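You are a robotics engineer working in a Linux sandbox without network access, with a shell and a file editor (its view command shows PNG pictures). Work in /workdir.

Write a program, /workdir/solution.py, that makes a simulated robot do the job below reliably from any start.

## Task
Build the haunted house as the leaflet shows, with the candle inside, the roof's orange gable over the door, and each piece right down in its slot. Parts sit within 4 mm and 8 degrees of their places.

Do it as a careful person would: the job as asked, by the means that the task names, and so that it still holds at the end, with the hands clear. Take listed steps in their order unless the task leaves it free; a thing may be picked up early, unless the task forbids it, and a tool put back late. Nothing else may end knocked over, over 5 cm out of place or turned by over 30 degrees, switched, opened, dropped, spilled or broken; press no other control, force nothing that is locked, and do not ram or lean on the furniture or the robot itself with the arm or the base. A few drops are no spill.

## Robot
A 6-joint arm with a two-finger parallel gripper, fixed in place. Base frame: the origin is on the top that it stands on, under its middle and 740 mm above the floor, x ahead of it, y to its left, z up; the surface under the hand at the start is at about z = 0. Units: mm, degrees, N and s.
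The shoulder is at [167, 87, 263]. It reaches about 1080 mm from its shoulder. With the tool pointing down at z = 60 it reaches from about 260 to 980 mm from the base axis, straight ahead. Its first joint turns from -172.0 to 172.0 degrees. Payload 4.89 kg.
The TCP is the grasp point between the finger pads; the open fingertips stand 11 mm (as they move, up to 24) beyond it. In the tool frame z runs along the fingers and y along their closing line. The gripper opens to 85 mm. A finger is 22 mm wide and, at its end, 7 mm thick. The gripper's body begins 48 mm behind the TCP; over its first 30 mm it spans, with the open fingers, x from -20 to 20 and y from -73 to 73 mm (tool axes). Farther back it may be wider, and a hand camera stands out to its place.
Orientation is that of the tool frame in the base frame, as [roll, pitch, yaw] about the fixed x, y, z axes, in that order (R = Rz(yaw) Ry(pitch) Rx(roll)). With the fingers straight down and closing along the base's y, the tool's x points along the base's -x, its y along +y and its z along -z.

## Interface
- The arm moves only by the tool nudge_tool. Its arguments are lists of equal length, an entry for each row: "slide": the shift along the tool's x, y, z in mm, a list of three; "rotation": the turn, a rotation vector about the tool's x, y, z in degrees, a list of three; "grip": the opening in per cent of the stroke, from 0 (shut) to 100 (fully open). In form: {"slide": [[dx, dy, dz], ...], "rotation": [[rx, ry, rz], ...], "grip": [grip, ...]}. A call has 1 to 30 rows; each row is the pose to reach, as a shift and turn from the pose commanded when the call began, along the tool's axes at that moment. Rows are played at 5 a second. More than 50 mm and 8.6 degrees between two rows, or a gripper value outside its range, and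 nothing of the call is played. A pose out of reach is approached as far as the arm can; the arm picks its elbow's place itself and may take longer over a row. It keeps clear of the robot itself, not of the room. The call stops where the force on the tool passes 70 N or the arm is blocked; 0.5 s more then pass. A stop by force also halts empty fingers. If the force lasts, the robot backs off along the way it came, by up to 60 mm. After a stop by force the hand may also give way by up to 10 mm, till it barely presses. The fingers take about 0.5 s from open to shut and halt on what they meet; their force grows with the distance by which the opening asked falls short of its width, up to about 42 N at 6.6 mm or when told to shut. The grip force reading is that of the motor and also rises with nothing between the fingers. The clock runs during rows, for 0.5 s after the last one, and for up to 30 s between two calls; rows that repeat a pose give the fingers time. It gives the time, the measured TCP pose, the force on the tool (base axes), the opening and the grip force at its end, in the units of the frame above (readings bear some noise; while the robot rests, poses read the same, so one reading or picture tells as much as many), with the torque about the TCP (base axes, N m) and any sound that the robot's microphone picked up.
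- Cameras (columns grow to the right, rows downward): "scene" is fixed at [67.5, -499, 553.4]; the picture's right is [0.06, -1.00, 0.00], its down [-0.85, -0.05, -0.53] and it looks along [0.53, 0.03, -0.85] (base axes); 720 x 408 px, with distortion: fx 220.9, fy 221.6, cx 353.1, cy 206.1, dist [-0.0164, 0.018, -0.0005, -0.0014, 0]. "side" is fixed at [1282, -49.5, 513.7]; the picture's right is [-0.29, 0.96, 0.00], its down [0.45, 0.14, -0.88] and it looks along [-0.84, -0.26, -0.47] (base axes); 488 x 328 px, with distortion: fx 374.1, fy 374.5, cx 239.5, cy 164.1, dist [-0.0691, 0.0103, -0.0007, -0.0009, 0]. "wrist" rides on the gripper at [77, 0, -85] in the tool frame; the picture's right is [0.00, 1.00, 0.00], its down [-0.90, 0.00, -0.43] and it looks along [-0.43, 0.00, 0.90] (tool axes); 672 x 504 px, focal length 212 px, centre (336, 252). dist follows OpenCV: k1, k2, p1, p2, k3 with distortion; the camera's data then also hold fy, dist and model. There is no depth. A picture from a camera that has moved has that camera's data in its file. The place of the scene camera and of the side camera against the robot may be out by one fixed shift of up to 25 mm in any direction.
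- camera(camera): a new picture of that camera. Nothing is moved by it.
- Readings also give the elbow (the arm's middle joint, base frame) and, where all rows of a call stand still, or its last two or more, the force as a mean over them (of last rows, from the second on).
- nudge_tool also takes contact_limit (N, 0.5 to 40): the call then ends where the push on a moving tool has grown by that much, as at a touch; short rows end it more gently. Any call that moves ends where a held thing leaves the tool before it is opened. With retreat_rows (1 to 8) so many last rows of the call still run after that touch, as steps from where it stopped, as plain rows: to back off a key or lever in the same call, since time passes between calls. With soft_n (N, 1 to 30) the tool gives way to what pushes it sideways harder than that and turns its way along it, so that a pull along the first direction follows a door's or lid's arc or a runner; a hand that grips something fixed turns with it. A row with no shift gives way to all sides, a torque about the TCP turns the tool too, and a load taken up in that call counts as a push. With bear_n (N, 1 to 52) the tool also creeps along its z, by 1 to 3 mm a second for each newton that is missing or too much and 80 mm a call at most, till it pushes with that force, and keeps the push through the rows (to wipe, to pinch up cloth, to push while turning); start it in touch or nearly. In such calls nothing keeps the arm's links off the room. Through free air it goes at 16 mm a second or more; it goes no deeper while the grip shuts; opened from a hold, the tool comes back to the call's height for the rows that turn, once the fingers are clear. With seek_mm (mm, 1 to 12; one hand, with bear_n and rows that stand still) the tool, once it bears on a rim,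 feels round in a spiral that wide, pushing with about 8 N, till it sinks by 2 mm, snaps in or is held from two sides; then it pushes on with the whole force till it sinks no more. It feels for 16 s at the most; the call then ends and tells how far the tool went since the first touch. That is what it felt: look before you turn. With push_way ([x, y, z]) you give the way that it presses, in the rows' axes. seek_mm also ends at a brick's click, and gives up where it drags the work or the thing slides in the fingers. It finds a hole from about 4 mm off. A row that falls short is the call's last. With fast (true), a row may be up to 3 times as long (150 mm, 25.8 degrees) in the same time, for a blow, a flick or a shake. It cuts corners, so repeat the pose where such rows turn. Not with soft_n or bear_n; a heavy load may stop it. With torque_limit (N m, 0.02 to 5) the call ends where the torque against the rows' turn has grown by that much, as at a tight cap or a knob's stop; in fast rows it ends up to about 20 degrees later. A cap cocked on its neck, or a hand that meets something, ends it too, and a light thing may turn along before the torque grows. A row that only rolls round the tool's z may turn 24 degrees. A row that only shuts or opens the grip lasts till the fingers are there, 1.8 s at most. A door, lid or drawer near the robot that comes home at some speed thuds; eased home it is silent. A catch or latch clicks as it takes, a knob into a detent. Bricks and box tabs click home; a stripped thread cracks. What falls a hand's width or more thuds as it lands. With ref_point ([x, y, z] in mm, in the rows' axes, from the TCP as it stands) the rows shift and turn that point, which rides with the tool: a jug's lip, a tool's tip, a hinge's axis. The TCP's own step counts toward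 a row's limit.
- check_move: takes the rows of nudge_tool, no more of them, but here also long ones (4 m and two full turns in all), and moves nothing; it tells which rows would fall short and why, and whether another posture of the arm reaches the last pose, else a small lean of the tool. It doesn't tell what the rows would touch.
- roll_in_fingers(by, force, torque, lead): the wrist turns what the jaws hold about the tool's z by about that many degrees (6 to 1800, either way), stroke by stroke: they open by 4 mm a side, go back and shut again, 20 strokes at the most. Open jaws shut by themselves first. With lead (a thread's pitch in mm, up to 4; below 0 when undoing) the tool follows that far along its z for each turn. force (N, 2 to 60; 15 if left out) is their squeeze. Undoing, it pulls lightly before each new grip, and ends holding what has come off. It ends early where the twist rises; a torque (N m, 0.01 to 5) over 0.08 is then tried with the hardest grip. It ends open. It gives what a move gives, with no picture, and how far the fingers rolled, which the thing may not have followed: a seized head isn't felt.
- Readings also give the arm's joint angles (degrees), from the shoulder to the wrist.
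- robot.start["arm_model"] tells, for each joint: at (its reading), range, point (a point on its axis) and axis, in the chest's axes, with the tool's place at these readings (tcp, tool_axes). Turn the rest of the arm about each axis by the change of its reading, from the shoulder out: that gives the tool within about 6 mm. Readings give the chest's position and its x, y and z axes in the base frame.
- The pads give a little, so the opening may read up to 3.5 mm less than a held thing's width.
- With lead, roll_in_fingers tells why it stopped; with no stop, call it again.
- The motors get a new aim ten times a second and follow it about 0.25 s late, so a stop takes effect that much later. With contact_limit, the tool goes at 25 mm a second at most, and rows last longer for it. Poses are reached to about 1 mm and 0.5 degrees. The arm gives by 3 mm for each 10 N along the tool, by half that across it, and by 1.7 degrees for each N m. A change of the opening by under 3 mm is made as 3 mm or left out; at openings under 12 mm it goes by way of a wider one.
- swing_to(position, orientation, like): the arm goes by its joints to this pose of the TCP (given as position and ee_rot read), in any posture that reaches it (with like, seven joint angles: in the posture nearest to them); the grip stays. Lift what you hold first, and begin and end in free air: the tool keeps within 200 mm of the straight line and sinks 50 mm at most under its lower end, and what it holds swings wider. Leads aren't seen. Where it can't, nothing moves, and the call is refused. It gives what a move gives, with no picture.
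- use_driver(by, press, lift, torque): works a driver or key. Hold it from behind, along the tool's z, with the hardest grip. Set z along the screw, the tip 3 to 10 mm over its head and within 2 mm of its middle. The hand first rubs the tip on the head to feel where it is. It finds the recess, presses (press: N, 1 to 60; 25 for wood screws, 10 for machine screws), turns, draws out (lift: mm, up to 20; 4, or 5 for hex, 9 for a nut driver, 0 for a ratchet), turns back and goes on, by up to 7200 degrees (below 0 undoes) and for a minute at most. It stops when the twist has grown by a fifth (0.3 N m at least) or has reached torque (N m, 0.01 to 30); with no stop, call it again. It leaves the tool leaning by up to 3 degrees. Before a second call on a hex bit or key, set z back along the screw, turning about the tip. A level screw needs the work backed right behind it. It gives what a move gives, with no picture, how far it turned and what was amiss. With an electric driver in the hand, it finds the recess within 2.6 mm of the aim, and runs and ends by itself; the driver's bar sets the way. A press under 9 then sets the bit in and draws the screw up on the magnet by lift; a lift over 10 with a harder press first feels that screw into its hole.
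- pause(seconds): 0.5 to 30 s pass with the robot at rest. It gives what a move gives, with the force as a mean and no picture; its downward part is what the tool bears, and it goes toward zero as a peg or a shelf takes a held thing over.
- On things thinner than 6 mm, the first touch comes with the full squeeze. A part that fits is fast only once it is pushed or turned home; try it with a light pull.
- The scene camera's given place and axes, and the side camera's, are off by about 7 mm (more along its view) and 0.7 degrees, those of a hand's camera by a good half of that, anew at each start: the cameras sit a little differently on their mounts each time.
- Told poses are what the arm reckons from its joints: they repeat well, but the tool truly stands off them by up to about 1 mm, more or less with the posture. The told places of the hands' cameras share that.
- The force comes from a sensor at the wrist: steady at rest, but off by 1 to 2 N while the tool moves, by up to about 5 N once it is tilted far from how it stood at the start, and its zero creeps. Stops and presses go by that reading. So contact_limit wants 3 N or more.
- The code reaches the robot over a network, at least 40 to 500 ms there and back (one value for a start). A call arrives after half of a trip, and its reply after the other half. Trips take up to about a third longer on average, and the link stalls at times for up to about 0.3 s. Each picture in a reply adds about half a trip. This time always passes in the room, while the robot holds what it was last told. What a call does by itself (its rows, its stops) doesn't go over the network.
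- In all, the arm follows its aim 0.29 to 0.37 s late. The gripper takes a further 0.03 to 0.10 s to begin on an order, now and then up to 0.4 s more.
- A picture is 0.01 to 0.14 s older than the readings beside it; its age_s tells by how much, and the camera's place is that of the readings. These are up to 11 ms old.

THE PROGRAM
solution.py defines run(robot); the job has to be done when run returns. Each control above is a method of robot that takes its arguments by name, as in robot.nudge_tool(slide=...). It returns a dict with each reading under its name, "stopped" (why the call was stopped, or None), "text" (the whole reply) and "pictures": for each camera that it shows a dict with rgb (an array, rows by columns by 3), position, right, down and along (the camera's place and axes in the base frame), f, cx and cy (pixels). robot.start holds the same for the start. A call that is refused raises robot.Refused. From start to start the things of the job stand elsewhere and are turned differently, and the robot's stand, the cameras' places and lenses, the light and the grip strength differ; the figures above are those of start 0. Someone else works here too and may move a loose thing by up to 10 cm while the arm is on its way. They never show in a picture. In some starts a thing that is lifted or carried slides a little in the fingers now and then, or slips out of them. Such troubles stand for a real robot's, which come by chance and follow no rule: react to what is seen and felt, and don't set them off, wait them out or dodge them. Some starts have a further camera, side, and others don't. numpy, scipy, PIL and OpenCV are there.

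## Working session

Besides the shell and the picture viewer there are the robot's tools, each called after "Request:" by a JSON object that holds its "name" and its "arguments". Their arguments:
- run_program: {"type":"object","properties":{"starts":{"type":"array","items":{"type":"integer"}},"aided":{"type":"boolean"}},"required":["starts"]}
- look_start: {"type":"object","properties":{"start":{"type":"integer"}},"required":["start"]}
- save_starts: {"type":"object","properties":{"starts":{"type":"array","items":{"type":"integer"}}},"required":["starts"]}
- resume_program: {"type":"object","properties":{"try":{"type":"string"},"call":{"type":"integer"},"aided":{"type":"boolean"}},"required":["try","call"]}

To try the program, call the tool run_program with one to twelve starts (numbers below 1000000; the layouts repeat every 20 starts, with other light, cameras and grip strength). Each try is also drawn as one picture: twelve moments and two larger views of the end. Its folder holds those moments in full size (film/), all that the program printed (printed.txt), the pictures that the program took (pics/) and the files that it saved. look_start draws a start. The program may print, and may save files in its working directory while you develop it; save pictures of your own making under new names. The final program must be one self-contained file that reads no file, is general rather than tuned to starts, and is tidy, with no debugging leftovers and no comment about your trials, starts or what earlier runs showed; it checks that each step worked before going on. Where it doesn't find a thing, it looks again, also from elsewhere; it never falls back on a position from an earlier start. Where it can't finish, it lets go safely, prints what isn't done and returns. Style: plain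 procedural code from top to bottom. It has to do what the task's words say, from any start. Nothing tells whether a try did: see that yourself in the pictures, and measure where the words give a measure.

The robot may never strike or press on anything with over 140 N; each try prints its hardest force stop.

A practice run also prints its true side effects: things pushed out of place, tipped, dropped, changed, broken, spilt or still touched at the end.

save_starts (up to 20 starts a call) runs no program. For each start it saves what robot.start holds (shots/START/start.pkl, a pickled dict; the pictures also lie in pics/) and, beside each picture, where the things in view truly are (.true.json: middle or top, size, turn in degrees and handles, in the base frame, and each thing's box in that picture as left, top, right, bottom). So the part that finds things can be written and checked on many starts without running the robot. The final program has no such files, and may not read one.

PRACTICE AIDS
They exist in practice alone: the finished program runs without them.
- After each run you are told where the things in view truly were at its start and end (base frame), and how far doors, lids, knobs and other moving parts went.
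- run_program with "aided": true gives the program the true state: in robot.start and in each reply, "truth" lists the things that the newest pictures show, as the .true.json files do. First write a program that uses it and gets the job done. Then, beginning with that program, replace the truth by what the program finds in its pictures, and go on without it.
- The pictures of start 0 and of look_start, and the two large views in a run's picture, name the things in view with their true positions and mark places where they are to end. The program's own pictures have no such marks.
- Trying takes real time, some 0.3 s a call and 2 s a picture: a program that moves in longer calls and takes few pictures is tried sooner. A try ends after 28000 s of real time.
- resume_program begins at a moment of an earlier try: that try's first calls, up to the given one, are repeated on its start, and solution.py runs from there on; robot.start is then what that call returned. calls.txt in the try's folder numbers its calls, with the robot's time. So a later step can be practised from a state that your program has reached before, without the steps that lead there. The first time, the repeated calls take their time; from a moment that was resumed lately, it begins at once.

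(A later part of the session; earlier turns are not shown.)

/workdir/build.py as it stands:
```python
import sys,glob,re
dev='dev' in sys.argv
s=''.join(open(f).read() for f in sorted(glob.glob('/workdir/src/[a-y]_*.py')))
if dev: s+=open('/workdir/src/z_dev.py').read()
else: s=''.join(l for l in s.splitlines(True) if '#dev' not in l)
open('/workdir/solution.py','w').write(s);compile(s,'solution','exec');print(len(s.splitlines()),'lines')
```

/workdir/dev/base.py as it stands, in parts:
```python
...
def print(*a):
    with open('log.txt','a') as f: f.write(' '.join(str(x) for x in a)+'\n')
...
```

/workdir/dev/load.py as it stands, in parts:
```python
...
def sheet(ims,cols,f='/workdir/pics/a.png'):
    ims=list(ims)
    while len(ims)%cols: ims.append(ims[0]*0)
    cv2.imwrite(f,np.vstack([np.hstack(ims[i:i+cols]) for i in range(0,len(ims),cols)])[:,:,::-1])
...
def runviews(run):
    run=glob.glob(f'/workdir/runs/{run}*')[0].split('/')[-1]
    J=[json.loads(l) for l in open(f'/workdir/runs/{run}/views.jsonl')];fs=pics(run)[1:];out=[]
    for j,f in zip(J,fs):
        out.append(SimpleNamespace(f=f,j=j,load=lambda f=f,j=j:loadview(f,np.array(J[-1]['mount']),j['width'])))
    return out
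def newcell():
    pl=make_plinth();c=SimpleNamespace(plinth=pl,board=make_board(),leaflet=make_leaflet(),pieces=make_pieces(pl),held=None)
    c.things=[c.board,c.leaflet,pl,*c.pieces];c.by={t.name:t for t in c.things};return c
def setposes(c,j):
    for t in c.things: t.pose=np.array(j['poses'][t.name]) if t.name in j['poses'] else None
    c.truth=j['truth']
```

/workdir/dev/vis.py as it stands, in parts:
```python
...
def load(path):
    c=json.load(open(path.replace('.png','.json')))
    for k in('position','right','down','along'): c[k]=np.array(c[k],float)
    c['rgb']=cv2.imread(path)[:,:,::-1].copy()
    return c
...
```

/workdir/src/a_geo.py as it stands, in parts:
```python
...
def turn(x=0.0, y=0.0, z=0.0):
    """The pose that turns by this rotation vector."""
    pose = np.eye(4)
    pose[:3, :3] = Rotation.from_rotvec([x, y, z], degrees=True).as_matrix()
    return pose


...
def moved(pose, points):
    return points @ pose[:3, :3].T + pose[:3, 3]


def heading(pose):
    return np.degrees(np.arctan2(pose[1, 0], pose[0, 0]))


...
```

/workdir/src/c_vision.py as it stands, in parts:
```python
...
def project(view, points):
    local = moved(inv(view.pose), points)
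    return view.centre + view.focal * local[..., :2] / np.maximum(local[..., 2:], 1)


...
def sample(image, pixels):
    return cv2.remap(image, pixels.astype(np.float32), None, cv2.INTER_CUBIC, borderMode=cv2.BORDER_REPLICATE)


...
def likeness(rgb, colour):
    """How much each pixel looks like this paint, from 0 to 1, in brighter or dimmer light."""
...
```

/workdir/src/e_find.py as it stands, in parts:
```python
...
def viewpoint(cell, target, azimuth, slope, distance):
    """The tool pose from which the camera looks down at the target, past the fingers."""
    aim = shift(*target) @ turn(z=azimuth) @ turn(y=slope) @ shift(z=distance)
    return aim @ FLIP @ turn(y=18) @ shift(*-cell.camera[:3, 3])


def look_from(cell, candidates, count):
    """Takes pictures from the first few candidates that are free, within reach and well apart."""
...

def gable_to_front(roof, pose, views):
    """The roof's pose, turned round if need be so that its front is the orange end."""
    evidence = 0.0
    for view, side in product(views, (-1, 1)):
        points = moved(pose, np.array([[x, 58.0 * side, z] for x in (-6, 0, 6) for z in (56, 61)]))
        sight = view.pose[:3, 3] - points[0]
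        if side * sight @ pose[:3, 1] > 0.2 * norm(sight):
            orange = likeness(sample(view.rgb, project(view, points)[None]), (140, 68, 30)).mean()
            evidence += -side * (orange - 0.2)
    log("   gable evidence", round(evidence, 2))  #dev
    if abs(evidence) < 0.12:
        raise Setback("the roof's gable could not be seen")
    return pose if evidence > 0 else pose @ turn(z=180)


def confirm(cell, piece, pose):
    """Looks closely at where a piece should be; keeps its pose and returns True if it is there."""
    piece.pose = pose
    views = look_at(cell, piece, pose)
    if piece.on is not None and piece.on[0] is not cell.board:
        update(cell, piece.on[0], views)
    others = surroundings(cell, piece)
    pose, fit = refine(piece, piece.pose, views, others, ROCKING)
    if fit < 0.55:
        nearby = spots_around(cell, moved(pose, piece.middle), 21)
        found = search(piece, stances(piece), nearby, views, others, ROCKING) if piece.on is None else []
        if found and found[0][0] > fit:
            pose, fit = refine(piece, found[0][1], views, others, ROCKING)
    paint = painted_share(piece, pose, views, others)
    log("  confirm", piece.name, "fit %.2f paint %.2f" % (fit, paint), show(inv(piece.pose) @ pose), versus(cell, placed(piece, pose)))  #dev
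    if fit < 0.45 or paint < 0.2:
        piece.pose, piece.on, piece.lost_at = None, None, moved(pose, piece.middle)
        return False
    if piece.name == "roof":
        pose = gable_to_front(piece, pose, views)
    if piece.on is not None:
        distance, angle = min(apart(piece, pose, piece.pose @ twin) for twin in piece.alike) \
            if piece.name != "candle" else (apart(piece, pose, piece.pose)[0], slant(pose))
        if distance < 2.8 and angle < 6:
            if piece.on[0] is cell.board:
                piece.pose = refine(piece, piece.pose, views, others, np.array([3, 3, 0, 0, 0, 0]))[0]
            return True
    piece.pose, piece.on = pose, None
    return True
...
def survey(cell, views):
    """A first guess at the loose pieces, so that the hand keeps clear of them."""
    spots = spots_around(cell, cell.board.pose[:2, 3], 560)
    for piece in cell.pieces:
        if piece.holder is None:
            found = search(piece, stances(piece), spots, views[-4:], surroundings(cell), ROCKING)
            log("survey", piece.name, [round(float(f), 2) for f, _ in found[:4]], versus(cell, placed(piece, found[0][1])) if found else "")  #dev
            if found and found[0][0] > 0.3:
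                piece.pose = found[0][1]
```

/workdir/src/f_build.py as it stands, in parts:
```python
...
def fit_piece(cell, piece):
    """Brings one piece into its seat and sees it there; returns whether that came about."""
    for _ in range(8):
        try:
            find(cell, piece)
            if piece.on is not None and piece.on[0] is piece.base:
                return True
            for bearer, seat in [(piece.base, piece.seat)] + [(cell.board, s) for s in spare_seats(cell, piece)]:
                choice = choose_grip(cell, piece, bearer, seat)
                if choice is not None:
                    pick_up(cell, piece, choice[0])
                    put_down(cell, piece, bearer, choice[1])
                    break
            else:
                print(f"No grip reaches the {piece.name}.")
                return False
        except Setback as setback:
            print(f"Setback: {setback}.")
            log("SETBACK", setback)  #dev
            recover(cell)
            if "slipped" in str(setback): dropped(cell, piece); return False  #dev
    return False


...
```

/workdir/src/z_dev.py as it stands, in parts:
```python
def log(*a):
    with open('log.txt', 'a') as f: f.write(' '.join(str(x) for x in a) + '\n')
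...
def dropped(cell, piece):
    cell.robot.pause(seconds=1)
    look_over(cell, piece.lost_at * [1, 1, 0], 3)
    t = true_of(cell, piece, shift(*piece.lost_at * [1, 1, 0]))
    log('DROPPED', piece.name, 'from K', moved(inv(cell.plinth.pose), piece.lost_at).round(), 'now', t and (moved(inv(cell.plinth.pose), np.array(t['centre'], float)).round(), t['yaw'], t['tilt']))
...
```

View /workdir/pics/a.png

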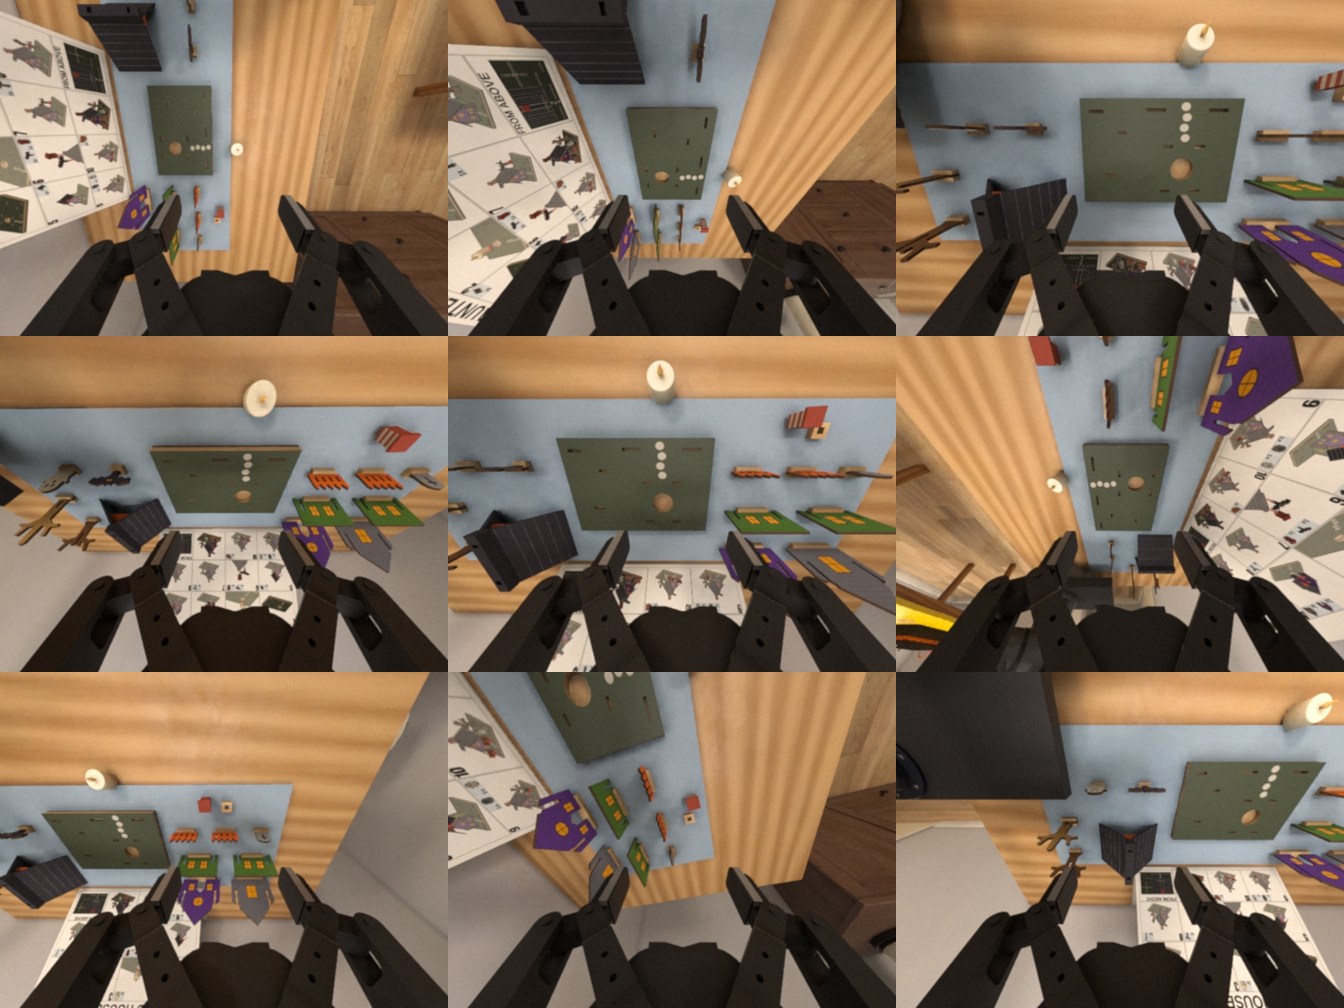

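```bash
cd /workdir && sed -i 's/found = search(piece, stances(piece), spots, views\[-4:\]/found = search(piece, stances(piece), spots, views[-6:]/' src/e_find.py && python build.py dev
```

```text
1104 lines
```

Request:
{"name": "run_program", "arguments": {"starts": [20], "aided": true}}

```text
start 20: the program ran to its end; ended at 825 s after 506 calls; force stops 0; side effects: none; picture: runs/015_start20/film.png
truly, at the start (base frame, mm): house plinth middle [490.0, -254.0, 15.0], turned 180.0 degrees; door wall middle [705.0, -389.0, 80.0], turned 180.0 degrees; window wall middle [850.0, -389.0, 80.0], turned -180.0 degrees; side wall middle [705.0, -304.0, 45.0], turned 180.0 degrees; side wall middle [850.0, -304.0, 45.0], turned 180.0 degrees; flameless candle middle [533.0, -99.0, 29.0], turned 120.0 degrees; house roof middle [255.0, -359.0, 52.0], turned 180.0 degrees; chimney middle [736.0, -146.0, 29.0], turned 3.0 degrees; wooden bat middle [285.0, -214.0, 33.0], turned 180.0 degrees; tree trunk middle [115.0, -384.0, 55.0], turned 180.0 degrees; tree crown middle [115.0, -294.0, 68.0], turned -180.0 degrees; picket fence middle [680.0, -224.0, 33.0], turned 180.0 degrees; picket fence middle [775.0, -224.0, 33.0], turned 180.0 degrees; gravestone middle [865.0, -224.0, 33.0], turned 180.0 degrees; wooden ghost middle [190.0, -214.0, 40.0], turned 180.0 degrees; house board middle [490.0, -274.0, 9.0], turned 180.0 degrees
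truly, at the end (base frame, mm): house plinth middle [490.0, -254.0, 15.0], turned 180.0 degrees; door wall middle [530.0, -241.0, 86.0], turned 180.0 degrees; window wall middle [530.0, -317.0, 86.0], turned 180.0 degrees; side wall middle [486.0, -279.0, 63.0], turned -90.0 degrees; side wall middle [573.0, -280.0, 63.0], turned 90.0 degrees; flameless candle middle [530.0, -279.0, 38.0], turned 161.0 degrees; house roof middle [255.0, -359.0, 52.0], turned 180.0 degrees; chimney middle [736.0, -146.0, 29.0], turned 3.0 degrees; wooden bat middle [285.0, -214.0, 33.0], turned 180.0 degrees; tree trunk middle [115.0, -384.0, 55.0], turned 180.0 degrees; tree crown middle [115.0, -294.0, 68.0], turned 180.0 degrees; picket fence middle [680.0, -224.0, 33.0], turned 180.0 degrees; picket fence middle [775.0, -224.0, 33.0], turned 180.0 degrees; gravestone middle [865.0, -224.0, 33.0], turned 180.0 degrees; wooden ghost middle [190.0, -214.0, 40.0], turned 180.0 degrees; house board middle [490.0, -274.0, 9.0], turned 180.0 degrees
Setback: the left wall was not found.
Setback: the left wall was not found.
Setback: the left wall was not found.
Setback: the left wall was not found.
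Setback: the left wall was not found.
Setback: the left wall was not found.
Setback: the left wall was not found.
Not done: the left wall.
```

```bash
cd /workdir && head -70 runs/015_start20/log.txt | cut -c1-170
```

```text
plinth search [0.57, 0.57, 0.57]
calib 6 [-4.6 -2.5 -3.2] [-0.04 -0.13 -0.07] 0.82 err [-0.4 -0.4  0. ] yaw -0.1 tilt 0/0
board 0.56 (-0.1 0.1 0.0 | 0.0 0.0 -0.0)
survey candle [0.53, 0.53, 0.52, 0.52] err [-0.8 -0.9  0.2] yaw 53.1 tilt 13/14
survey roof [0.57, 0.57, 0.57, 0.57] err [-0.5 -0.2  0.1] yaw 0.2 tilt 0/0
survey chimney [0.46, 0.45, 0.43, 0.42] err [-0.6 -0.7  0.8] yaw -0.8 tilt 0/0
CANDLE
  confirm candle fit 0.71 paint 0.73 (-0.0 -0.1 -0.4 | -0.1 0.0 -1.6) err [-0.8 -0.9 -0.2] yaw 51.5 tilt 13/14
  grip candle 19 2 room 8.0 4.0 lean 13 0 tried 1
  hover candle 0.69 (0.2 -0.1 0.0 | -0.0 -0.0 0.0)
  shut F=[0.0, 0.0, 0.4] w=35.3 g=34 off (0.6 0.1 0.0 | 0.1 -0.0 0.1)
  lifted ok d=[ 1.   0.2 -0.3] tilt 13/14 w=35.3
  over seat SLID d=[ 0.3 -0.1  2.6] tilt 0/0 w=35.3
  CHEAT
   update plinth 0.79 (0.1 -0.2 0.0 | 0.0 0.0 0.1) err [-0.5 -0.2  0. ] yaw -0.0 tilt 0/0
  gap -0.4 (0, 0) (-0.4 0.1 0.4 | -0.2 -0.2 0.1) F=[0.0, -0.4, 0.7] w=35.3 g=34 STOP
   update plinth 0.87 (-0.3 0.3 0.0 | 0.0 0.0 -0.0) err [-0.2 -0.5  0. ] yaw -0.0 tilt 0/0
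  confirm candle fit 0.75 paint 0.83 (-0.4 1.7 0.5 | 3.2 1.3 0.6) err [-0.3 -0.8  0.5] yaw 49.6 tilt 3/0
DOOR WALL
  confirm door wall fit 0.68 paint 0.60 (0.2 -0.3 -0.4 | 0.2 0.0 0.0) err [-0.6 -0.3 -0.4] yaw -0.0 tilt 0/0
  grip door wall 0 0 room 8.0 8.0 lean 0 0 tried 1
  shut F=[0.0, 0.0, 0.3] w=4.8 g=32 off (-0.1 0.2 -0.3 | -0.1 0.2 -0.1)
  lifted ok d=[-0.4  0.  -0. ] tilt 0/0 w=4.8
  over seat ok d=[-0.3  0.2  0.5] tilt 0/0 w=4.8
   update plinth 0.85 (0.4 -0.1 0.0 | 0.0 0.0 -0.0) err [-0.6 -0.4  0. ] yaw -0.1 tilt 0/0
  gap -0.2 (0, 0) (-0.3 -0.1 0.2 | 0.0 -0.2 -0.1) F=[0.1, -0.5, 0.5] w=4.8 g=32 STOP
   update plinth 0.77 (-0.2 0.3 0.0 | 0.0 0.0 0.0) err [-0.4 -0.7  0. ] yaw -0.0 tilt 0/0
  confirm door wall fit 0.67 paint 0.58 (-0.2 0.1 -0.3 | 0.2 0.0 0.0) err [-0.2 -0.6 -0.3] yaw -0.0 tilt 0/0
WINDOW WALL
  confirm window wall fit 0.70 paint 0.50 (0.0 -0.4 -0.8 | 0.2 -0.0 0.5) err [-0.4 -0.5 -0.8] yaw 0.4 tilt 0/0
  grip window wall 0 0 room 8.0 8.0 lean 0 0 tried 1
  shut F=[-0.3, -0.5, 0.1] w=4.8 g=33 off (-0.0 -0.1 -0.4 | -0.0 0.1 0.1)
  lifted ok d=[-0.3  0.7  0.6] tilt 0/0 w=4.8
  over seat ok d=[-0.8 -0.2  0.4] tilt 0/0 w=4.8
   update plinth 0.75 (-0.0 -0.3 0.0 | 0.0 0.0 -0.0) err [-0.4 -0.4  0. ] yaw -0.1 tilt 0/0
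  gap -0.1 (0, 0) (0.4 -0.6 0.1 | -0.2 -0.1 0.1) F=[0.3, -0.8, 0.4] w=4.8 g=32 STOP
   update plinth 0.8 (-0.1 0.0 0.0 | 0.0 0.0 -0.0) err [-0.3 -0.4  0. ] yaw -0.1 tilt 0/0
  confirm window wall fit 0.63 paint 0.68 (0.2 0.3 -0.5 | 0.4 0.2 -0.0) err [-0.8 -0.3 -0.5] yaw -0.1 tilt 0/0
RIGHT WALL
  confirm right wall fit 0.74 paint 0.53 (0.2 -0.4 0.1 | -0.1 -0.1 -0.0) err [-0.5 -0.5  0.1] yaw -0.1 tilt 0/0
  grip right wall 0 1 room 8.0 8.0 lean 0 0 tried 3
  shut F=[-0.2, -0.2, 0.1] w=4.8 g=32 off (0.4 -0.1 -0.3 | -0.1 -0.0 0.1)
  lifted ok d=[-0.8  0.7 -0.1] tilt 0/0 w=4.8
  over seat ok d=[-0.9 -0.1 -0.5] tilt 0/0 w=4.8
   update plinth 0.65 (0.3 0.1 0.0 | 0.0 0.0 0.1) err [-0.6 -0.5  0. ] yaw 0.0 tilt 0/0
  gap -0.1 (0, 0) (0.4 -0.2 0.1 | -0.0 0.1 0.0) F=[0.2, -0.7, 0.7] w=4.8 g=32 STOP
   update plinth 0.77 (-0.2 -0.1 -0.0 | 0.0 0.0 -0.1) err [-0.4 -0.4  0. ] yaw -0.1 tilt 0/0
  confirm right wall fit 0.68 paint 0.35 (0.1 -0.4 -0.3 | -0.2 0.2 0.1) err [ 0.3 -0.7 -0.3] yaw 0.1 tilt 0/0
LEFT WALL
  confirm left wall fit 0.73 paint 0.52 (0.0 -0.4 -0.0 | -0.2 0.0 0.0) err [-0.4 -0.7 -0. ] yaw -0.0 tilt 0/0
  grip left wall 0 0 room 8.0 8.0 lean 0 0 tried 1
  shut F=[0.1, -0.5, 0.2] w=4.8 g=32 off (-0.3 -0.1 0.0 | -0.2 0.1 -0.1)
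  lifted ok d=[-0.3 -0.1 -0.3] tilt 0/0 w=4.8
  over seat ok d=[-0.6 -0.1  0.5] tilt 0/0 w=4.8
   update plinth 0.85 (-0.1 -0.0 0.0 | 0.0 0.0 0.0) err [-0.3 -0.4  0. ] yaw -0.0 tilt 0/0
  gap 0.1 (0, 0) (-0.2 -0.0 -0.1 | -0.2 -0.0 0.2) F=[0.1, -0.2, 0.3] w=4.8 g=32 STOP
   update plinth 0.8 (0.5 0.2 0.0 | 0.0 0.0 -0.0) err [-0.7 -0.6  0. ] yaw -0.1 tilt 0/0
  confirm left wall fit 0.66 paint 0.19 (-0.7 0.4 0.4 | -0.0 0.1 -0.1) err [-1.2 -0.3  0.4] yaw -0.1 tilt 0/0
  search left wall [0.05, 0.02, 0.0, 0.0]
  search left wall [0.07, 0.06, 0.05, 0.05]
  search left wall []
  search left wall [0.1, 0.05, 0.04, 0.02]
  search left wall []
SETBACK the left wall was not found
  search left wall [0.03, 0.0, 0.0, 0.0]
  search left wall [0.07, 0.06, 0.06, 0.04]
  search left wall []
  search left wall [0.16, 0.14, 0.13, 0.13]
  search left wall []
SETBACK the left wall was not found
```

```bash
cd /workdir && cat > dev/t8.py <<'E'
exec(open('/workdir/dev/load.py').read())
R=runviews('015');c=newcell()
# first views after left wall is seated
k=[i for i,r in enumerate(R) if r.j['held']=='left wall'][-1]
ims=[]
for r in R[k-1:k+3]:
    setposes(c,r.j);v=r.load();it=c.by['left wall']
    p=np.array(r.j['tool'])@np.array(r.j['hold']) if r.j['held'] else it.pose
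    uv=project(v,moved(p,it.inner));px=sample(v.rgb,uv[None])[0];print(v.name,np.median(px,0),likeness(px,it.colour).mean().round(2))
    ims.append(v.raw)
sheet(ims,2)
E
python dev/t8.py
```

```text
227 [55.51748  38.858734 27.49997 ] 0.0
231 [64.93216  47.844635 32.10431 ] 0.02
242 [42.53003  46.34773  19.443542] 0.25
246 [50.10888  35.34912  11.766624] 0.04
```

View /workdir/pics/a.png

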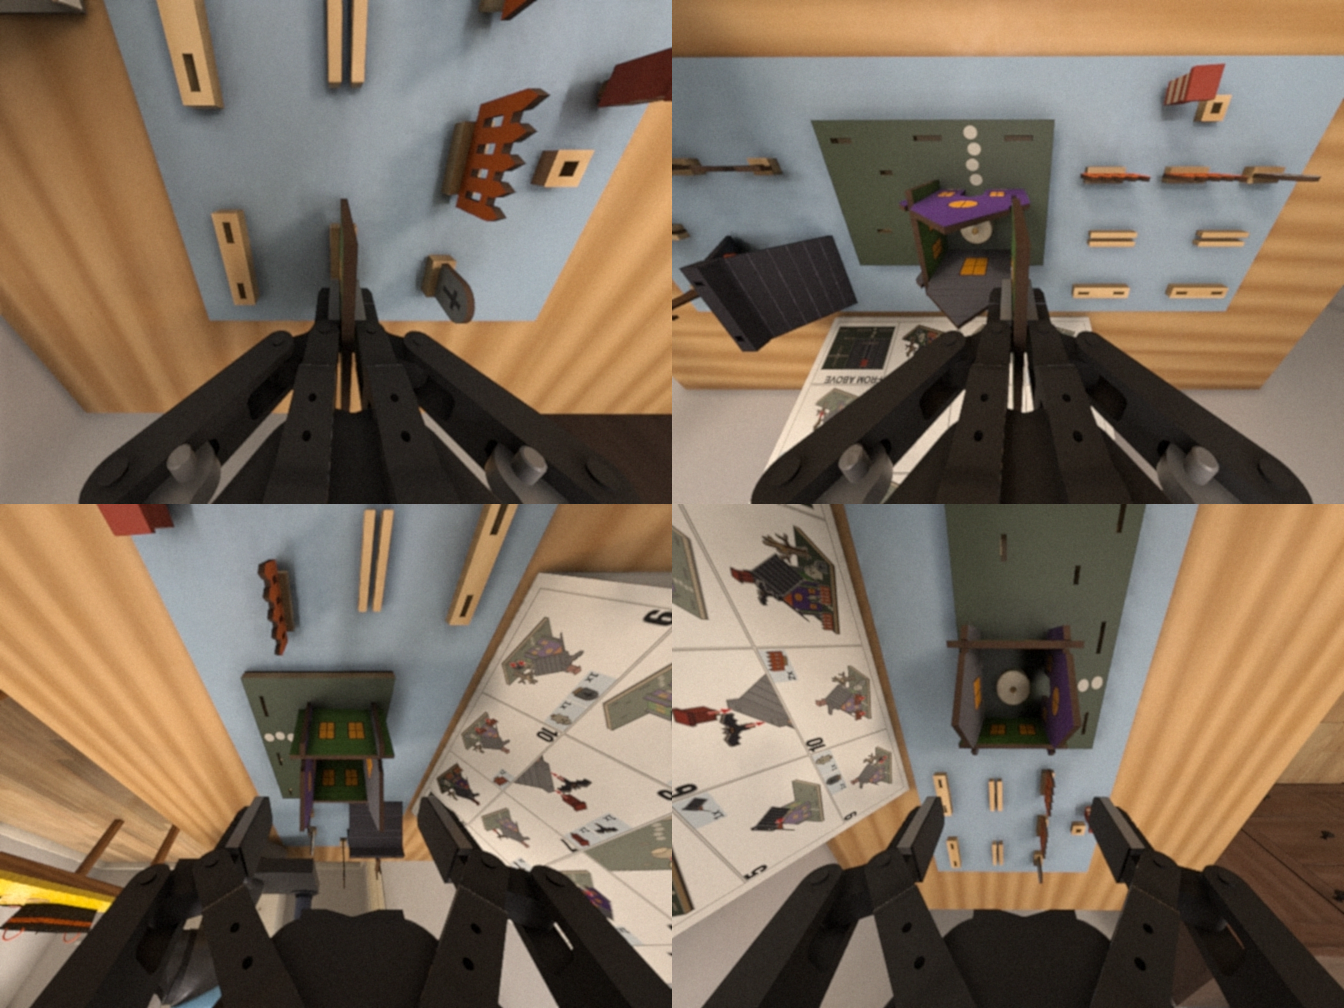

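```bash
cd /workdir && python - <<'E'
s=open('src/e_find.py').read()
s=s.replace("    if fit < 0.45 or paint < 0.2:\n","    if fit < 0.45 or (piece.on is None and paint < 0.2):\n")
open('src/e_find.py','w').write(s)
s=open('src/f_build.py').read()
s=s.replace("""            if "slipped" in str(setback): dropped(cell, piece); return False  #dev
""","""            if "slipped" in str(setback): dropped(cell, piece); return False  #dev
            if "not found" in str(setback): return False  #dev
""")
open('src/f_build.py','w').write(s)
E
python build.py dev
```

```text
1105 lines
```

Request:
{"name": "run_program", "arguments": {"starts": [20,22], "aided": true}}

```text
start 20: the program ran to its end; ended at 318 s after 177 calls; force stops 0; side effects: none; picture: runs/016_start20/film.png
truly, at the start (base frame, mm): house plinth middle [490.0, -254.0, 15.0], turned 180.0 degrees; door wall middle [705.0, -389.0, 80.0], turned 180.0 degrees; window wall middle [850.0, -389.0, 80.0], turned -180.0 degrees; side wall middle [705.0, -304.0, 45.0], turned 180.0 degrees; side wall middle [850.0, -304.0, 45.0], turned 180.0 degrees; flameless candle middle [533.0, -99.0, 29.0], turned 120.0 degrees; house roof middle [255.0, -359.0, 52.0], turned 180.0 degrees; chimney middle [736.0, -146.0, 29.0], turned 3.0 degrees; wooden bat middle [285.0, -214.0, 33.0], turned 180.0 degrees; tree trunk middle [115.0, -384.0, 55.0], turned 180.0 degrees; tree crown middle [115.0, -294.0, 68.0], turned -180.0 degrees; picket fence middle [680.0, -224.0, 33.0], turned 180.0 degrees; picket fence middle [775.0, -224.0, 33.0], turned 180.0 degrees; gravestone middle [865.0, -224.0, 33.0], turned 180.0 degrees; wooden ghost middle [190.0, -214.0, 40.0], turned 180.0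 degrees; house board middle [490.0, -274.0, 9.0], turned 180.0 degrees
truly, at the end (base frame, mm): house plinth middle [490.0, -254.0, 15.0], turned 180.0 degrees; door wall middle [529.0, -241.0, 86.0], turned 180.0 degrees; window wall middle [529.0, -317.0, 86.0], turned 180.0 degrees; side wall middle [669.0, -341.0, 23.0], turned 159.0 degrees; side wall middle [850.0, -304.0, 45.0], turned 180.0 degrees; flameless candle middle [529.0, -279.0, 38.0], turned 163.0 degrees; house roof middle [255.0, -359.0, 52.0], turned 180.0 degrees; chimney middle [736.0, -146.0, 29.0], turned 3.0 degrees; wooden bat middle [285.0, -214.0, 33.0], turned 180.0 degrees; tree trunk middle [115.0, -384.0, 55.0], turned 180.0 degrees; tree crown middle [115.0, -294.0, 68.0], turned 180.0 degrees; picket fence middle [680.0, -224.0, 33.0], turned 180.0 degrees; picket fence middle [775.0, -224.0, 33.0], turned 180.0 degrees; gravestone middle [865.0, -224.0, 33.0], turned 180.0 degrees; wooden ghost middle [190.0, -214.0, 40.0], turned 180.0 degrees; house board middle [490.0, -274.0, 9.0], turned 180.0 degrees
Setback: the right wall slipped out of the fingers.
Not done: the right wall.

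start 22: the program ran to its end; ended at 421 s after 295 calls; force stops 0; side effects: none; picture: runs/016_start22/film.png
truly, at the start (base frame, mm): house plinth middle [491.0, 61.0, 15.0], turned -135.0 degrees; door wall middle [738.0, 117.0, 80.0], turned -135.0 degrees; window wall middle [841.0, 220.0, 80.0], turned -135.0 degrees; side wall middle [678.0, 177.0, 45.0], turned -135.0 degrees; side wall middle [781.0, 280.0, 45.0], turned -135.0 degrees; flameless candle middle [536.0, 298.0, 32.0], turned -101.0 degrees; house roof middle [399.0, -180.0, 52.0], turned -135.0 degrees; chimney middle [748.0, 467.0, 11.0], turned -36.0 degrees; wooden bat middle [317.0, -56.0, 33.0], turned -135.0 degrees; tree trunk middle [317.0, -296.0, 55.0], turned -135.0 degrees; tree crown middle [254.0, -233.0, 68.0], turned -135.0 degrees; picket fence middle [604.0, 216.0, 33.0], turned -135.0 degrees; picket fence middle [671.0, 284.0, 33.0], turned -135.0 degrees; gravestone middle [735.0, 347.0, 33.0], turned -135.0 degrees; wooden ghost middle [250.0, -123.0, 40.0], turned -135.0 degrees; house board middle [505.0, 47.0, 9.0], turned -135.0 degrees
truly, at the end (base frame, mm): house plinth middle [491.0, 61.0, 15.0], turned -135.0 degrees; door wall middle [510.0, 99.0, 86.0], turned -135.0 degrees; window wall middle [564.0, 45.0, 86.0], turned -135.0 degrees; side wall middle [506.0, 42.0, 63.0], turned 135.0 degrees; side wall middle [567.0, 103.0, 63.0], turned 135.0 degrees; flameless candle middle [537.0, 72.0, 38.0], turned -130.0 degrees; house roof middle [399.0, -180.0, 52.0], turned -135.0 degrees; chimney middle [748.0, 467.0, 11.0], turned -36.0 degrees; wooden bat middle [317.0, -56.0, 33.0], turned -135.0 degrees; tree trunk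 middle [318.0, -296.0, 55.0], turned -135.0 degrees; tree crown middle [254.0, -233.0, 68.0], turned -135.0 degrees; picket fence middle [604.0, 216.0, 33.0], turned -135.0 degrees; picket fence middle [671.0, 284.0, 33.0], turned -135.0 degrees; gravestone middle [735.0, 347.0, 33.0], turned -135.0 degrees; wooden ghost middle [250.0, -123.0, 40.0], turned -135.0 degrees; house board middle [505.0, 47.0, 9.0], turned -135.0 degrees
Setback: the roof's gable could not be seen.
Setback: the roof's gable could not be seen.
Setback: the roof's gable could not be seen.
Setback: the roof's gable could not be seen.
Setback: the roof's gable could not be seen.
Setback: the roof's gable could not be seen.
Setback: the roof's gable could not be seen.
Setback: the roof's gable could not be seen.
Not done: the roof.
```

```bash
cd /workdir; tail -8 runs/016_start20/log.txt | cut -c1-200; grep -n -A14 ROOF runs/016_start22/log.txt | cut -c1-170; grep SLID runs/016*/log.txt; cat > dev/t8.py <<'E'
exec(open('/workdir/dev/load.py').read())
R=runviews('016_start20');R2=runviews('016_start22')
sheet([r.load().raw for r in R[-3:-1]]+[r.load().raw for r in R2[-2:]],2)
E
python dev/t8.py
```

```text
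  confirm right wall fit 0.68 paint 0.52 (0.3 -1.0 -0.0 | -0.3 0.0 0.3) err [-0.6 -0.1 -0. ] yaw 0.2 tilt 0/0
  grip right wall 0 0 room 8.0 8.0 lean 0 0 tried 1
  shut F=[0.0, -0.9, 0.4] w=4.8 g=32 off (-0.1 0.4 -0.8 | -0.0 -0.3 -0.0)
  lifted ok d=[-0.6 -0.1 -0.1] tilt 0/0 w=4.8
   stopped F=[0.4, -0.5, -0.6] w=0.0 g=27 STOP stopped in row 9: the held thing left the tool; the commanded pose is now the measured one
   SOUND ['heard: thud']
SETBACK the right wall slipped out of the fingers
DROPPED right wall from K [-139.   40.  233.] now (array([-180.,   86.,   23.]), 159.0, 89)
59:ROOF
60-  confirm roof fit 0.78 paint 0.78 (-0.2 -0.0 0.2 | 0.2 0.2 -0.1) err [ 0.1  0.9 -0.1] yaw -0.1 tilt 0/0
61-   gable evidence 0.0
62-SETBACK the roof's gable could not be seen
63-  confirm roof fit 0.78 paint 0.80 (-0.3 -0.2 0.7 | 0.2 0.5 -0.1) err [-0.2  0.9  0.4] yaw -0.0 tilt 1/0
64-   gable evidence 0.0
65-SETBACK the roof's gable could not be seen
66-  confirm roof fit 0.78 paint 0.79 (-0.4 -0.0 0.8 | 0.2 0.6 -0.1) err [-0.   0.8  0.5] yaw 0.0 tilt 1/0
67-   gable evidence 0.0
68-SETBACK the roof's gable could not be seen
69-  confirm roof fit 0.77 paint 0.80 (-0.4 0.0 0.5 | 0.2 0.5 -0.1) err [0.  0.8 0.2] yaw -0.0 tilt 1/0
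70-   gable evidence 0.0
71-SETBACK the roof's gable could not be seen
72-  confirm roof fit 0.77 paint 0.81 (-0.4 -0.2 0.5 | 0.1 0.4 -0.1) err [0.  1.  0.2] yaw -0.0 tilt 0/0
73-   gable evidence 0.0
runs/016_start20/log.txt:  over seat SLID d=[0.8 0.3 4.8] tilt 0/2 w=35.3
```

View /workdir/pics/a.png

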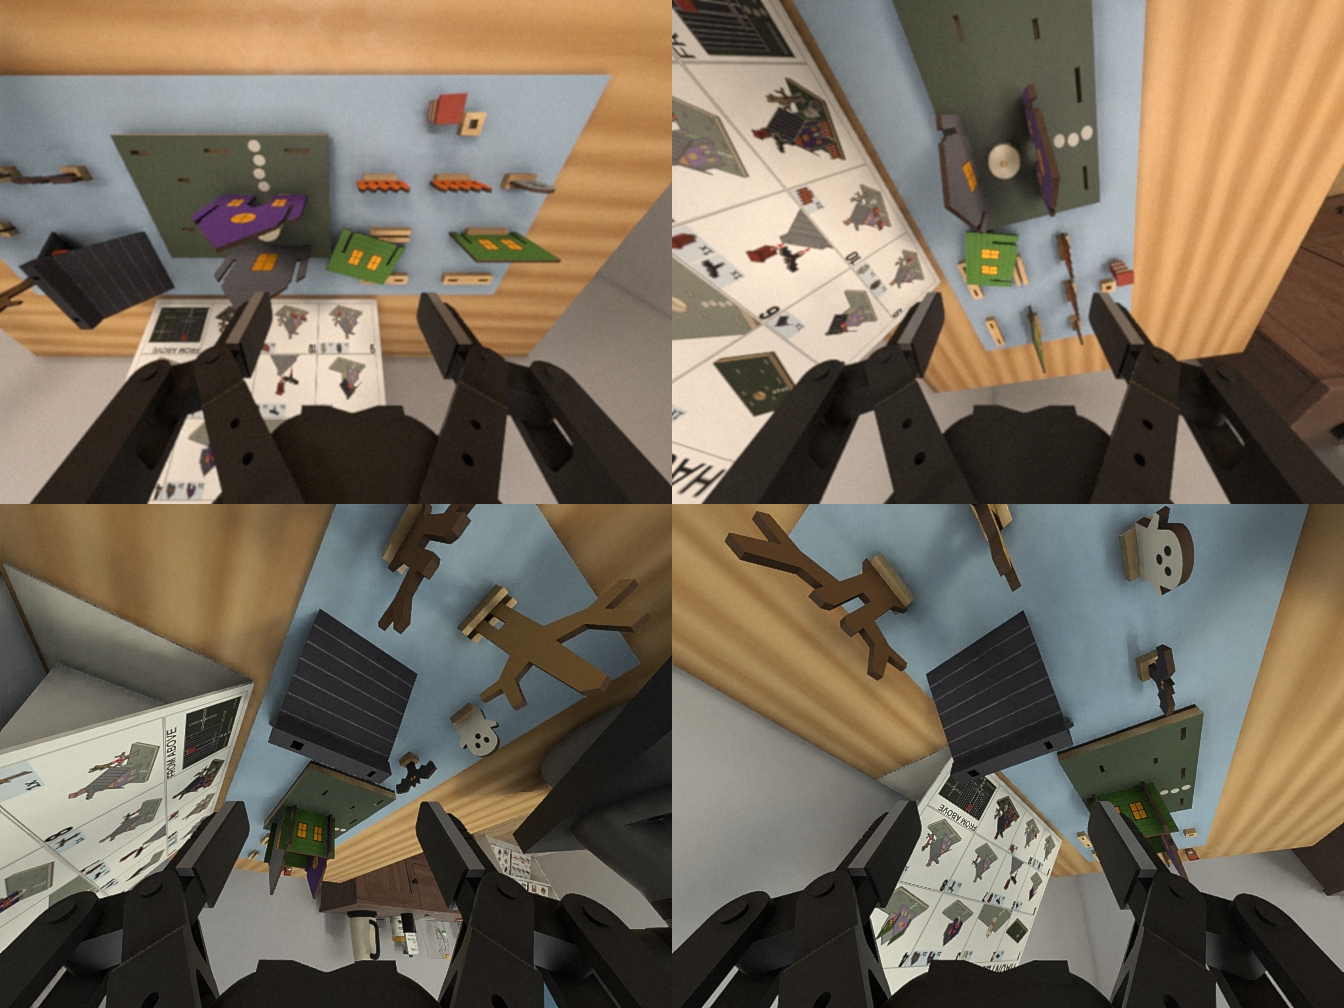

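```bash
cd /workdir && python - <<'E'
s=open('src/e_find.py').read()
a=s.index('def gable_to_front');b=s.index('def confirm')
s=s[:a]+'''def gable_to_front(cell, pose):
    """Looks at an end of the roof; returns its pose, turned round if need be so that its front is orange."""
    target = moved(pose, np.array([0, 0, 58.0]))
    ways = [heading(pose) + end + veer for veer in (0, 25, -25, 45, -45) for end in (-90, 90)]
    ways.sort(key=lambda way: abs((way - heading(cell.board.pose) + 270) % 360 - 180) > 100)
    view, = look_from(cell, [(way, viewpoint(cell, target, way, slope, 270)) for slope in (45, 33) for way in ways], 1)
    side = np.sign((view.pose[:3, 3] - target) @ pose[:3, 1])
    points = moved(pose, np.array([[x, 58 * side, z] for x in (-6, 0, 6) for z in (56, 61)]))
    red, green, blue = np.median(sample(view.rgb, project(view, points)[None])[0], axis=0) + 5
    log("   gable", side, red, green, blue)  #dev
    orange = red > 1.45 * green and red > 2 * blue
    return pose if orange == (side < 0) else pose @ turn(z=180)


'''+s[b:]
s=s.replace('''    if piece.name == "roof":
        pose = gable_to_front(piece, pose, views)
''','''    if piece.name == "roof":
        pose = gable_to_front(cell, pose)
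''')
open('src/e_find.py','w').write(s)
E
python build.py dev
```

```text
1104 lines
```

Request:
{"name": "run_program", "arguments": {"starts": [22,23,25], "aided": true}}

```text
start 22: the program ran to its end; ended at 458 s after 308 calls; force stops 0; side effects: none; picture: runs/017_start22/film.png
truly, at the start (base frame, mm): house plinth middle [491.0, 61.0, 15.0], turned -135.0 degrees; door wall middle [738.0, 117.0, 80.0], turned -135.0 degrees; window wall middle [841.0, 220.0, 80.0], turned -135.0 degrees; side wall middle [678.0, 177.0, 45.0], turned -135.0 degrees; side wall middle [781.0, 280.0, 45.0], turned -135.0 degrees; flameless candle middle [536.0, 298.0, 32.0], turned -101.0 degrees; house roof middle [399.0, -180.0, 52.0], turned -135.0 degrees; chimney middle [748.0, 467.0, 11.0], turned -36.0 degrees; wooden bat middle [317.0, -56.0, 33.0], turned -135.0 degrees; tree trunk middle [317.0, -296.0, 55.0], turned -135.0 degrees; tree crown middle [254.0, -233.0, 68.0], turned -135.0 degrees; picket fence middle [604.0, 216.0, 33.0], turned -135.0 degrees; picket fence middle [671.0, 284.0, 33.0], turned -135.0 degrees; gravestone middle [735.0, 347.0, 33.0], turned -135.0 degrees; wooden ghost middle [250.0, -123.0, 40.0], turned -135.0 degrees; house board middle [505.0, 47.0, 9.0], turned -135.0 degrees
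truly, at the end (base frame, mm): house plinth middle [491.0, 61.0, 15.0], turned -135.0 degrees; door wall middle [510.0, 99.0, 86.0], turned -135.0 degrees; window wall middle [564.0, 45.0, 86.0], turned -135.0 degrees; side wall middle [507.0, 41.0, 63.0], turned -45.0 degrees; side wall middle [568.0, 102.0, 63.0], turned 135.0 degrees; flameless candle middle [536.0, 72.0, 38.0], turned -127.0 degrees; house roof middle [537.0, 71.0, 130.0], turned -135.0 degrees; chimney middle [748.0, 467.0, 11.0], turned -36.0 degrees; wooden bat middle [509.0, 100.0, 191.0], turned -135.0 degrees; tree trunk middle [318.0, -296.0, 55.0], turned -135.0 degrees; tree crown middle [254.0, -233.0, 68.0], turned -135.0 degrees; picket fence middle [604.0, 216.0, 33.0], turned -135.0 degrees; picket fence middle [671.0, 284.0, 33.0], turned -135.0 degrees; gravestone middle [735.0, 347.0, 33.0], turned -135.0 degrees; wooden ghost middle [250.0, -123.0, 40.0], turned -135.0 degrees
No grip reaches the chimney.
Not done: the chimney.

start 23: the program ran to its end; ended at 567 s after 330 calls; force stops 0; side effects: none; picture: runs/017_start23/film.png
truly, at the start (base frame, mm): house plinth middle [440.0, -304.0, 15.0], turned -180.0 degrees; door wall middle [655.0, -439.0, 80.0], turned 180.0 degrees; window wall middle [800.0, -439.0, 80.0], turned -180.0 degrees; side wall middle [655.0, -354.0, 45.0], turned 180.0 degrees; side wall middle [800.0, -354.0, 45.0], turned 180.0 degrees; flameless candle middle [490.0, -183.0, 32.0], turned -155.0 degrees; house roof middle [205.0, -409.0, 52.0], turned 180.0 degrees; chimney middle [737.0, -124.0, 23.0], turned -116.0 degrees; wooden bat middle [235.0, -264.0, 33.0], turned 180.0 degrees; tree trunk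 middle [65.0, -434.0, 55.0], turned 180.0 degrees; tree crown middle [65.0, -344.0, 68.0], turned -180.0 degrees; picket fence middle [630.0, -274.0, 33.0], turned 180.0 degrees; picket fence middle [725.0, -274.0, 33.0], turned 180.0 degrees; gravestone middle [815.0, -274.0, 33.0], turned 180.0 degrees; wooden ghost middle [140.0, -264.0, 40.0], turned 180.0 degrees; haunted house leaflet middle [440.0, -594.0, 133.0], turned -180.0 degrees
truly, at the end (base frame, mm): house plinth middle [440.0, -304.0, 15.0], turned -180.0 degrees; door wall middle [480.0, -291.0, 86.0], turned -180.0 degrees; window wall middle [480.0, -367.0, 86.0], turned -180.0 degrees; side wall middle [437.0, -329.0, 63.0], turned 90.0 degrees; side wall middle [523.0, -329.0, 63.0], turned 90.0 degrees; flameless candle middle [480.0, -328.0, 38.0], turned -151.0 degrees; house roof middle [480.0, -329.0, 130.0], turned 180.0 degrees; chimney middle [737.0, -124.0, 23.0], turned -116.0 degrees; wooden bat middle [480.0, -289.0, 191.0], turned 180.0 degrees; tree trunk middle [65.0, -434.0, 55.0], turned 180.0 degrees; tree crown middle [65.0, -344.0, 68.0], turned 180.0 degrees; picket fence middle [630.0, -274.0, 33.0], turned 180.0 degrees; picket fence middle [725.0, -274.0, 33.0], turned 180.0 degrees; gravestone middle [815.0, -274.0, 33.0], turned 180.0 degrees; wooden ghost middle [140.0, -264.0, 40.0], turned 180.0 degrees; house board middle [440.0, -324.0, 9.0], turned 180.0 degrees
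Setback: the bat was not found.
Not done: the bat.

start 25: the program ran to its end; ended at 389 s after 255 calls; force stops 0; side effects: none; picture: runs/017_start25/film.png
truly, at the start (base frame, mm): house plinth middle [490.0, -304.0, 15.0], turned 180.0 degrees; door wall middle [705.0, -439.0, 80.0], turned 180.0 degrees; window wall middle [850.0, -439.0, 80.0], turned -180.0 degrees; side wall middle [705.0, -354.0, 45.0], turned 180.0 degrees; side wall middle [850.0, -354.0, 45.0], turned 180.0 degrees; flameless candle middle [614.0, -155.0, 30.0], turned 155.0 degrees; house roof middle [255.0, -409.0, 52.0], turned 180.0 degrees; chimney middle [931.0, -192.0, 23.0], turned -61.0 degrees; wooden bat middle [285.0, -264.0, 33.0], turned 180.0 degrees; tree trunk middle [115.0, -434.0, 55.0], turned 180.0 degrees; tree crown middle [115.0, -344.0, 68.0], turned -180.0 degrees; picket fence middle [680.0, -274.0, 33.0], turned 180.0 degrees; picket fence middle [775.0, -274.0, 33.0], turned 180.0 degrees; gravestone middle [865.0, -274.0, 33.0], turned 180.0 degrees; wooden ghost middle [190.0, -264.0, 40.0], turned 180.0 degrees; house board middle [490.0, -324.0, 9.0], turned 180.0 degrees
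truly, at the end (base frame, mm): house plinth middle [490.0, -304.0, 15.0], turned 180.0 degrees; door wall middle [530.0, -291.0, 86.0], turned -180.0 degrees; window wall middle [530.0, -367.0, 86.0], turned -180.0 degrees; side wall middle [487.0, -330.0, 63.0], turned 90.0 degrees; side wall middle [573.0, -330.0, 63.0], turned 90.0 degrees; flameless candle middle [530.0, -329.0, 38.0], turned -161.0 degrees; house roof middle [305.0, -392.0, 61.0], turned -178.0 degrees; chimney middle [931.0, -192.0, 23.0], turned -61.0 degrees; wooden bat middle [285.0, -264.0, 33.0], turned 180.0 degrees; tree trunk middle [115.0, -434.0, 55.0], turned 180.0 degrees; tree crown middle [115.0, -344.0, 68.0], turned 180.0 degrees; picket fence middle [680.0, -274.0, 33.0], turned 180.0 degrees; picket fence middle [775.0, -274.0, 33.0], turned 180.0 degrees; gravestone middle [865.0, -274.0, 33.0], turned -180.0 degrees; wooden ghost middle [190.0, -264.0, 40.0], turned 180.0 degrees; house board middle [490.0, -324.0, 9.0], turned 180.0 degrees
Setback: the roof slipped out of the fingers.
Not done: the roof.
```

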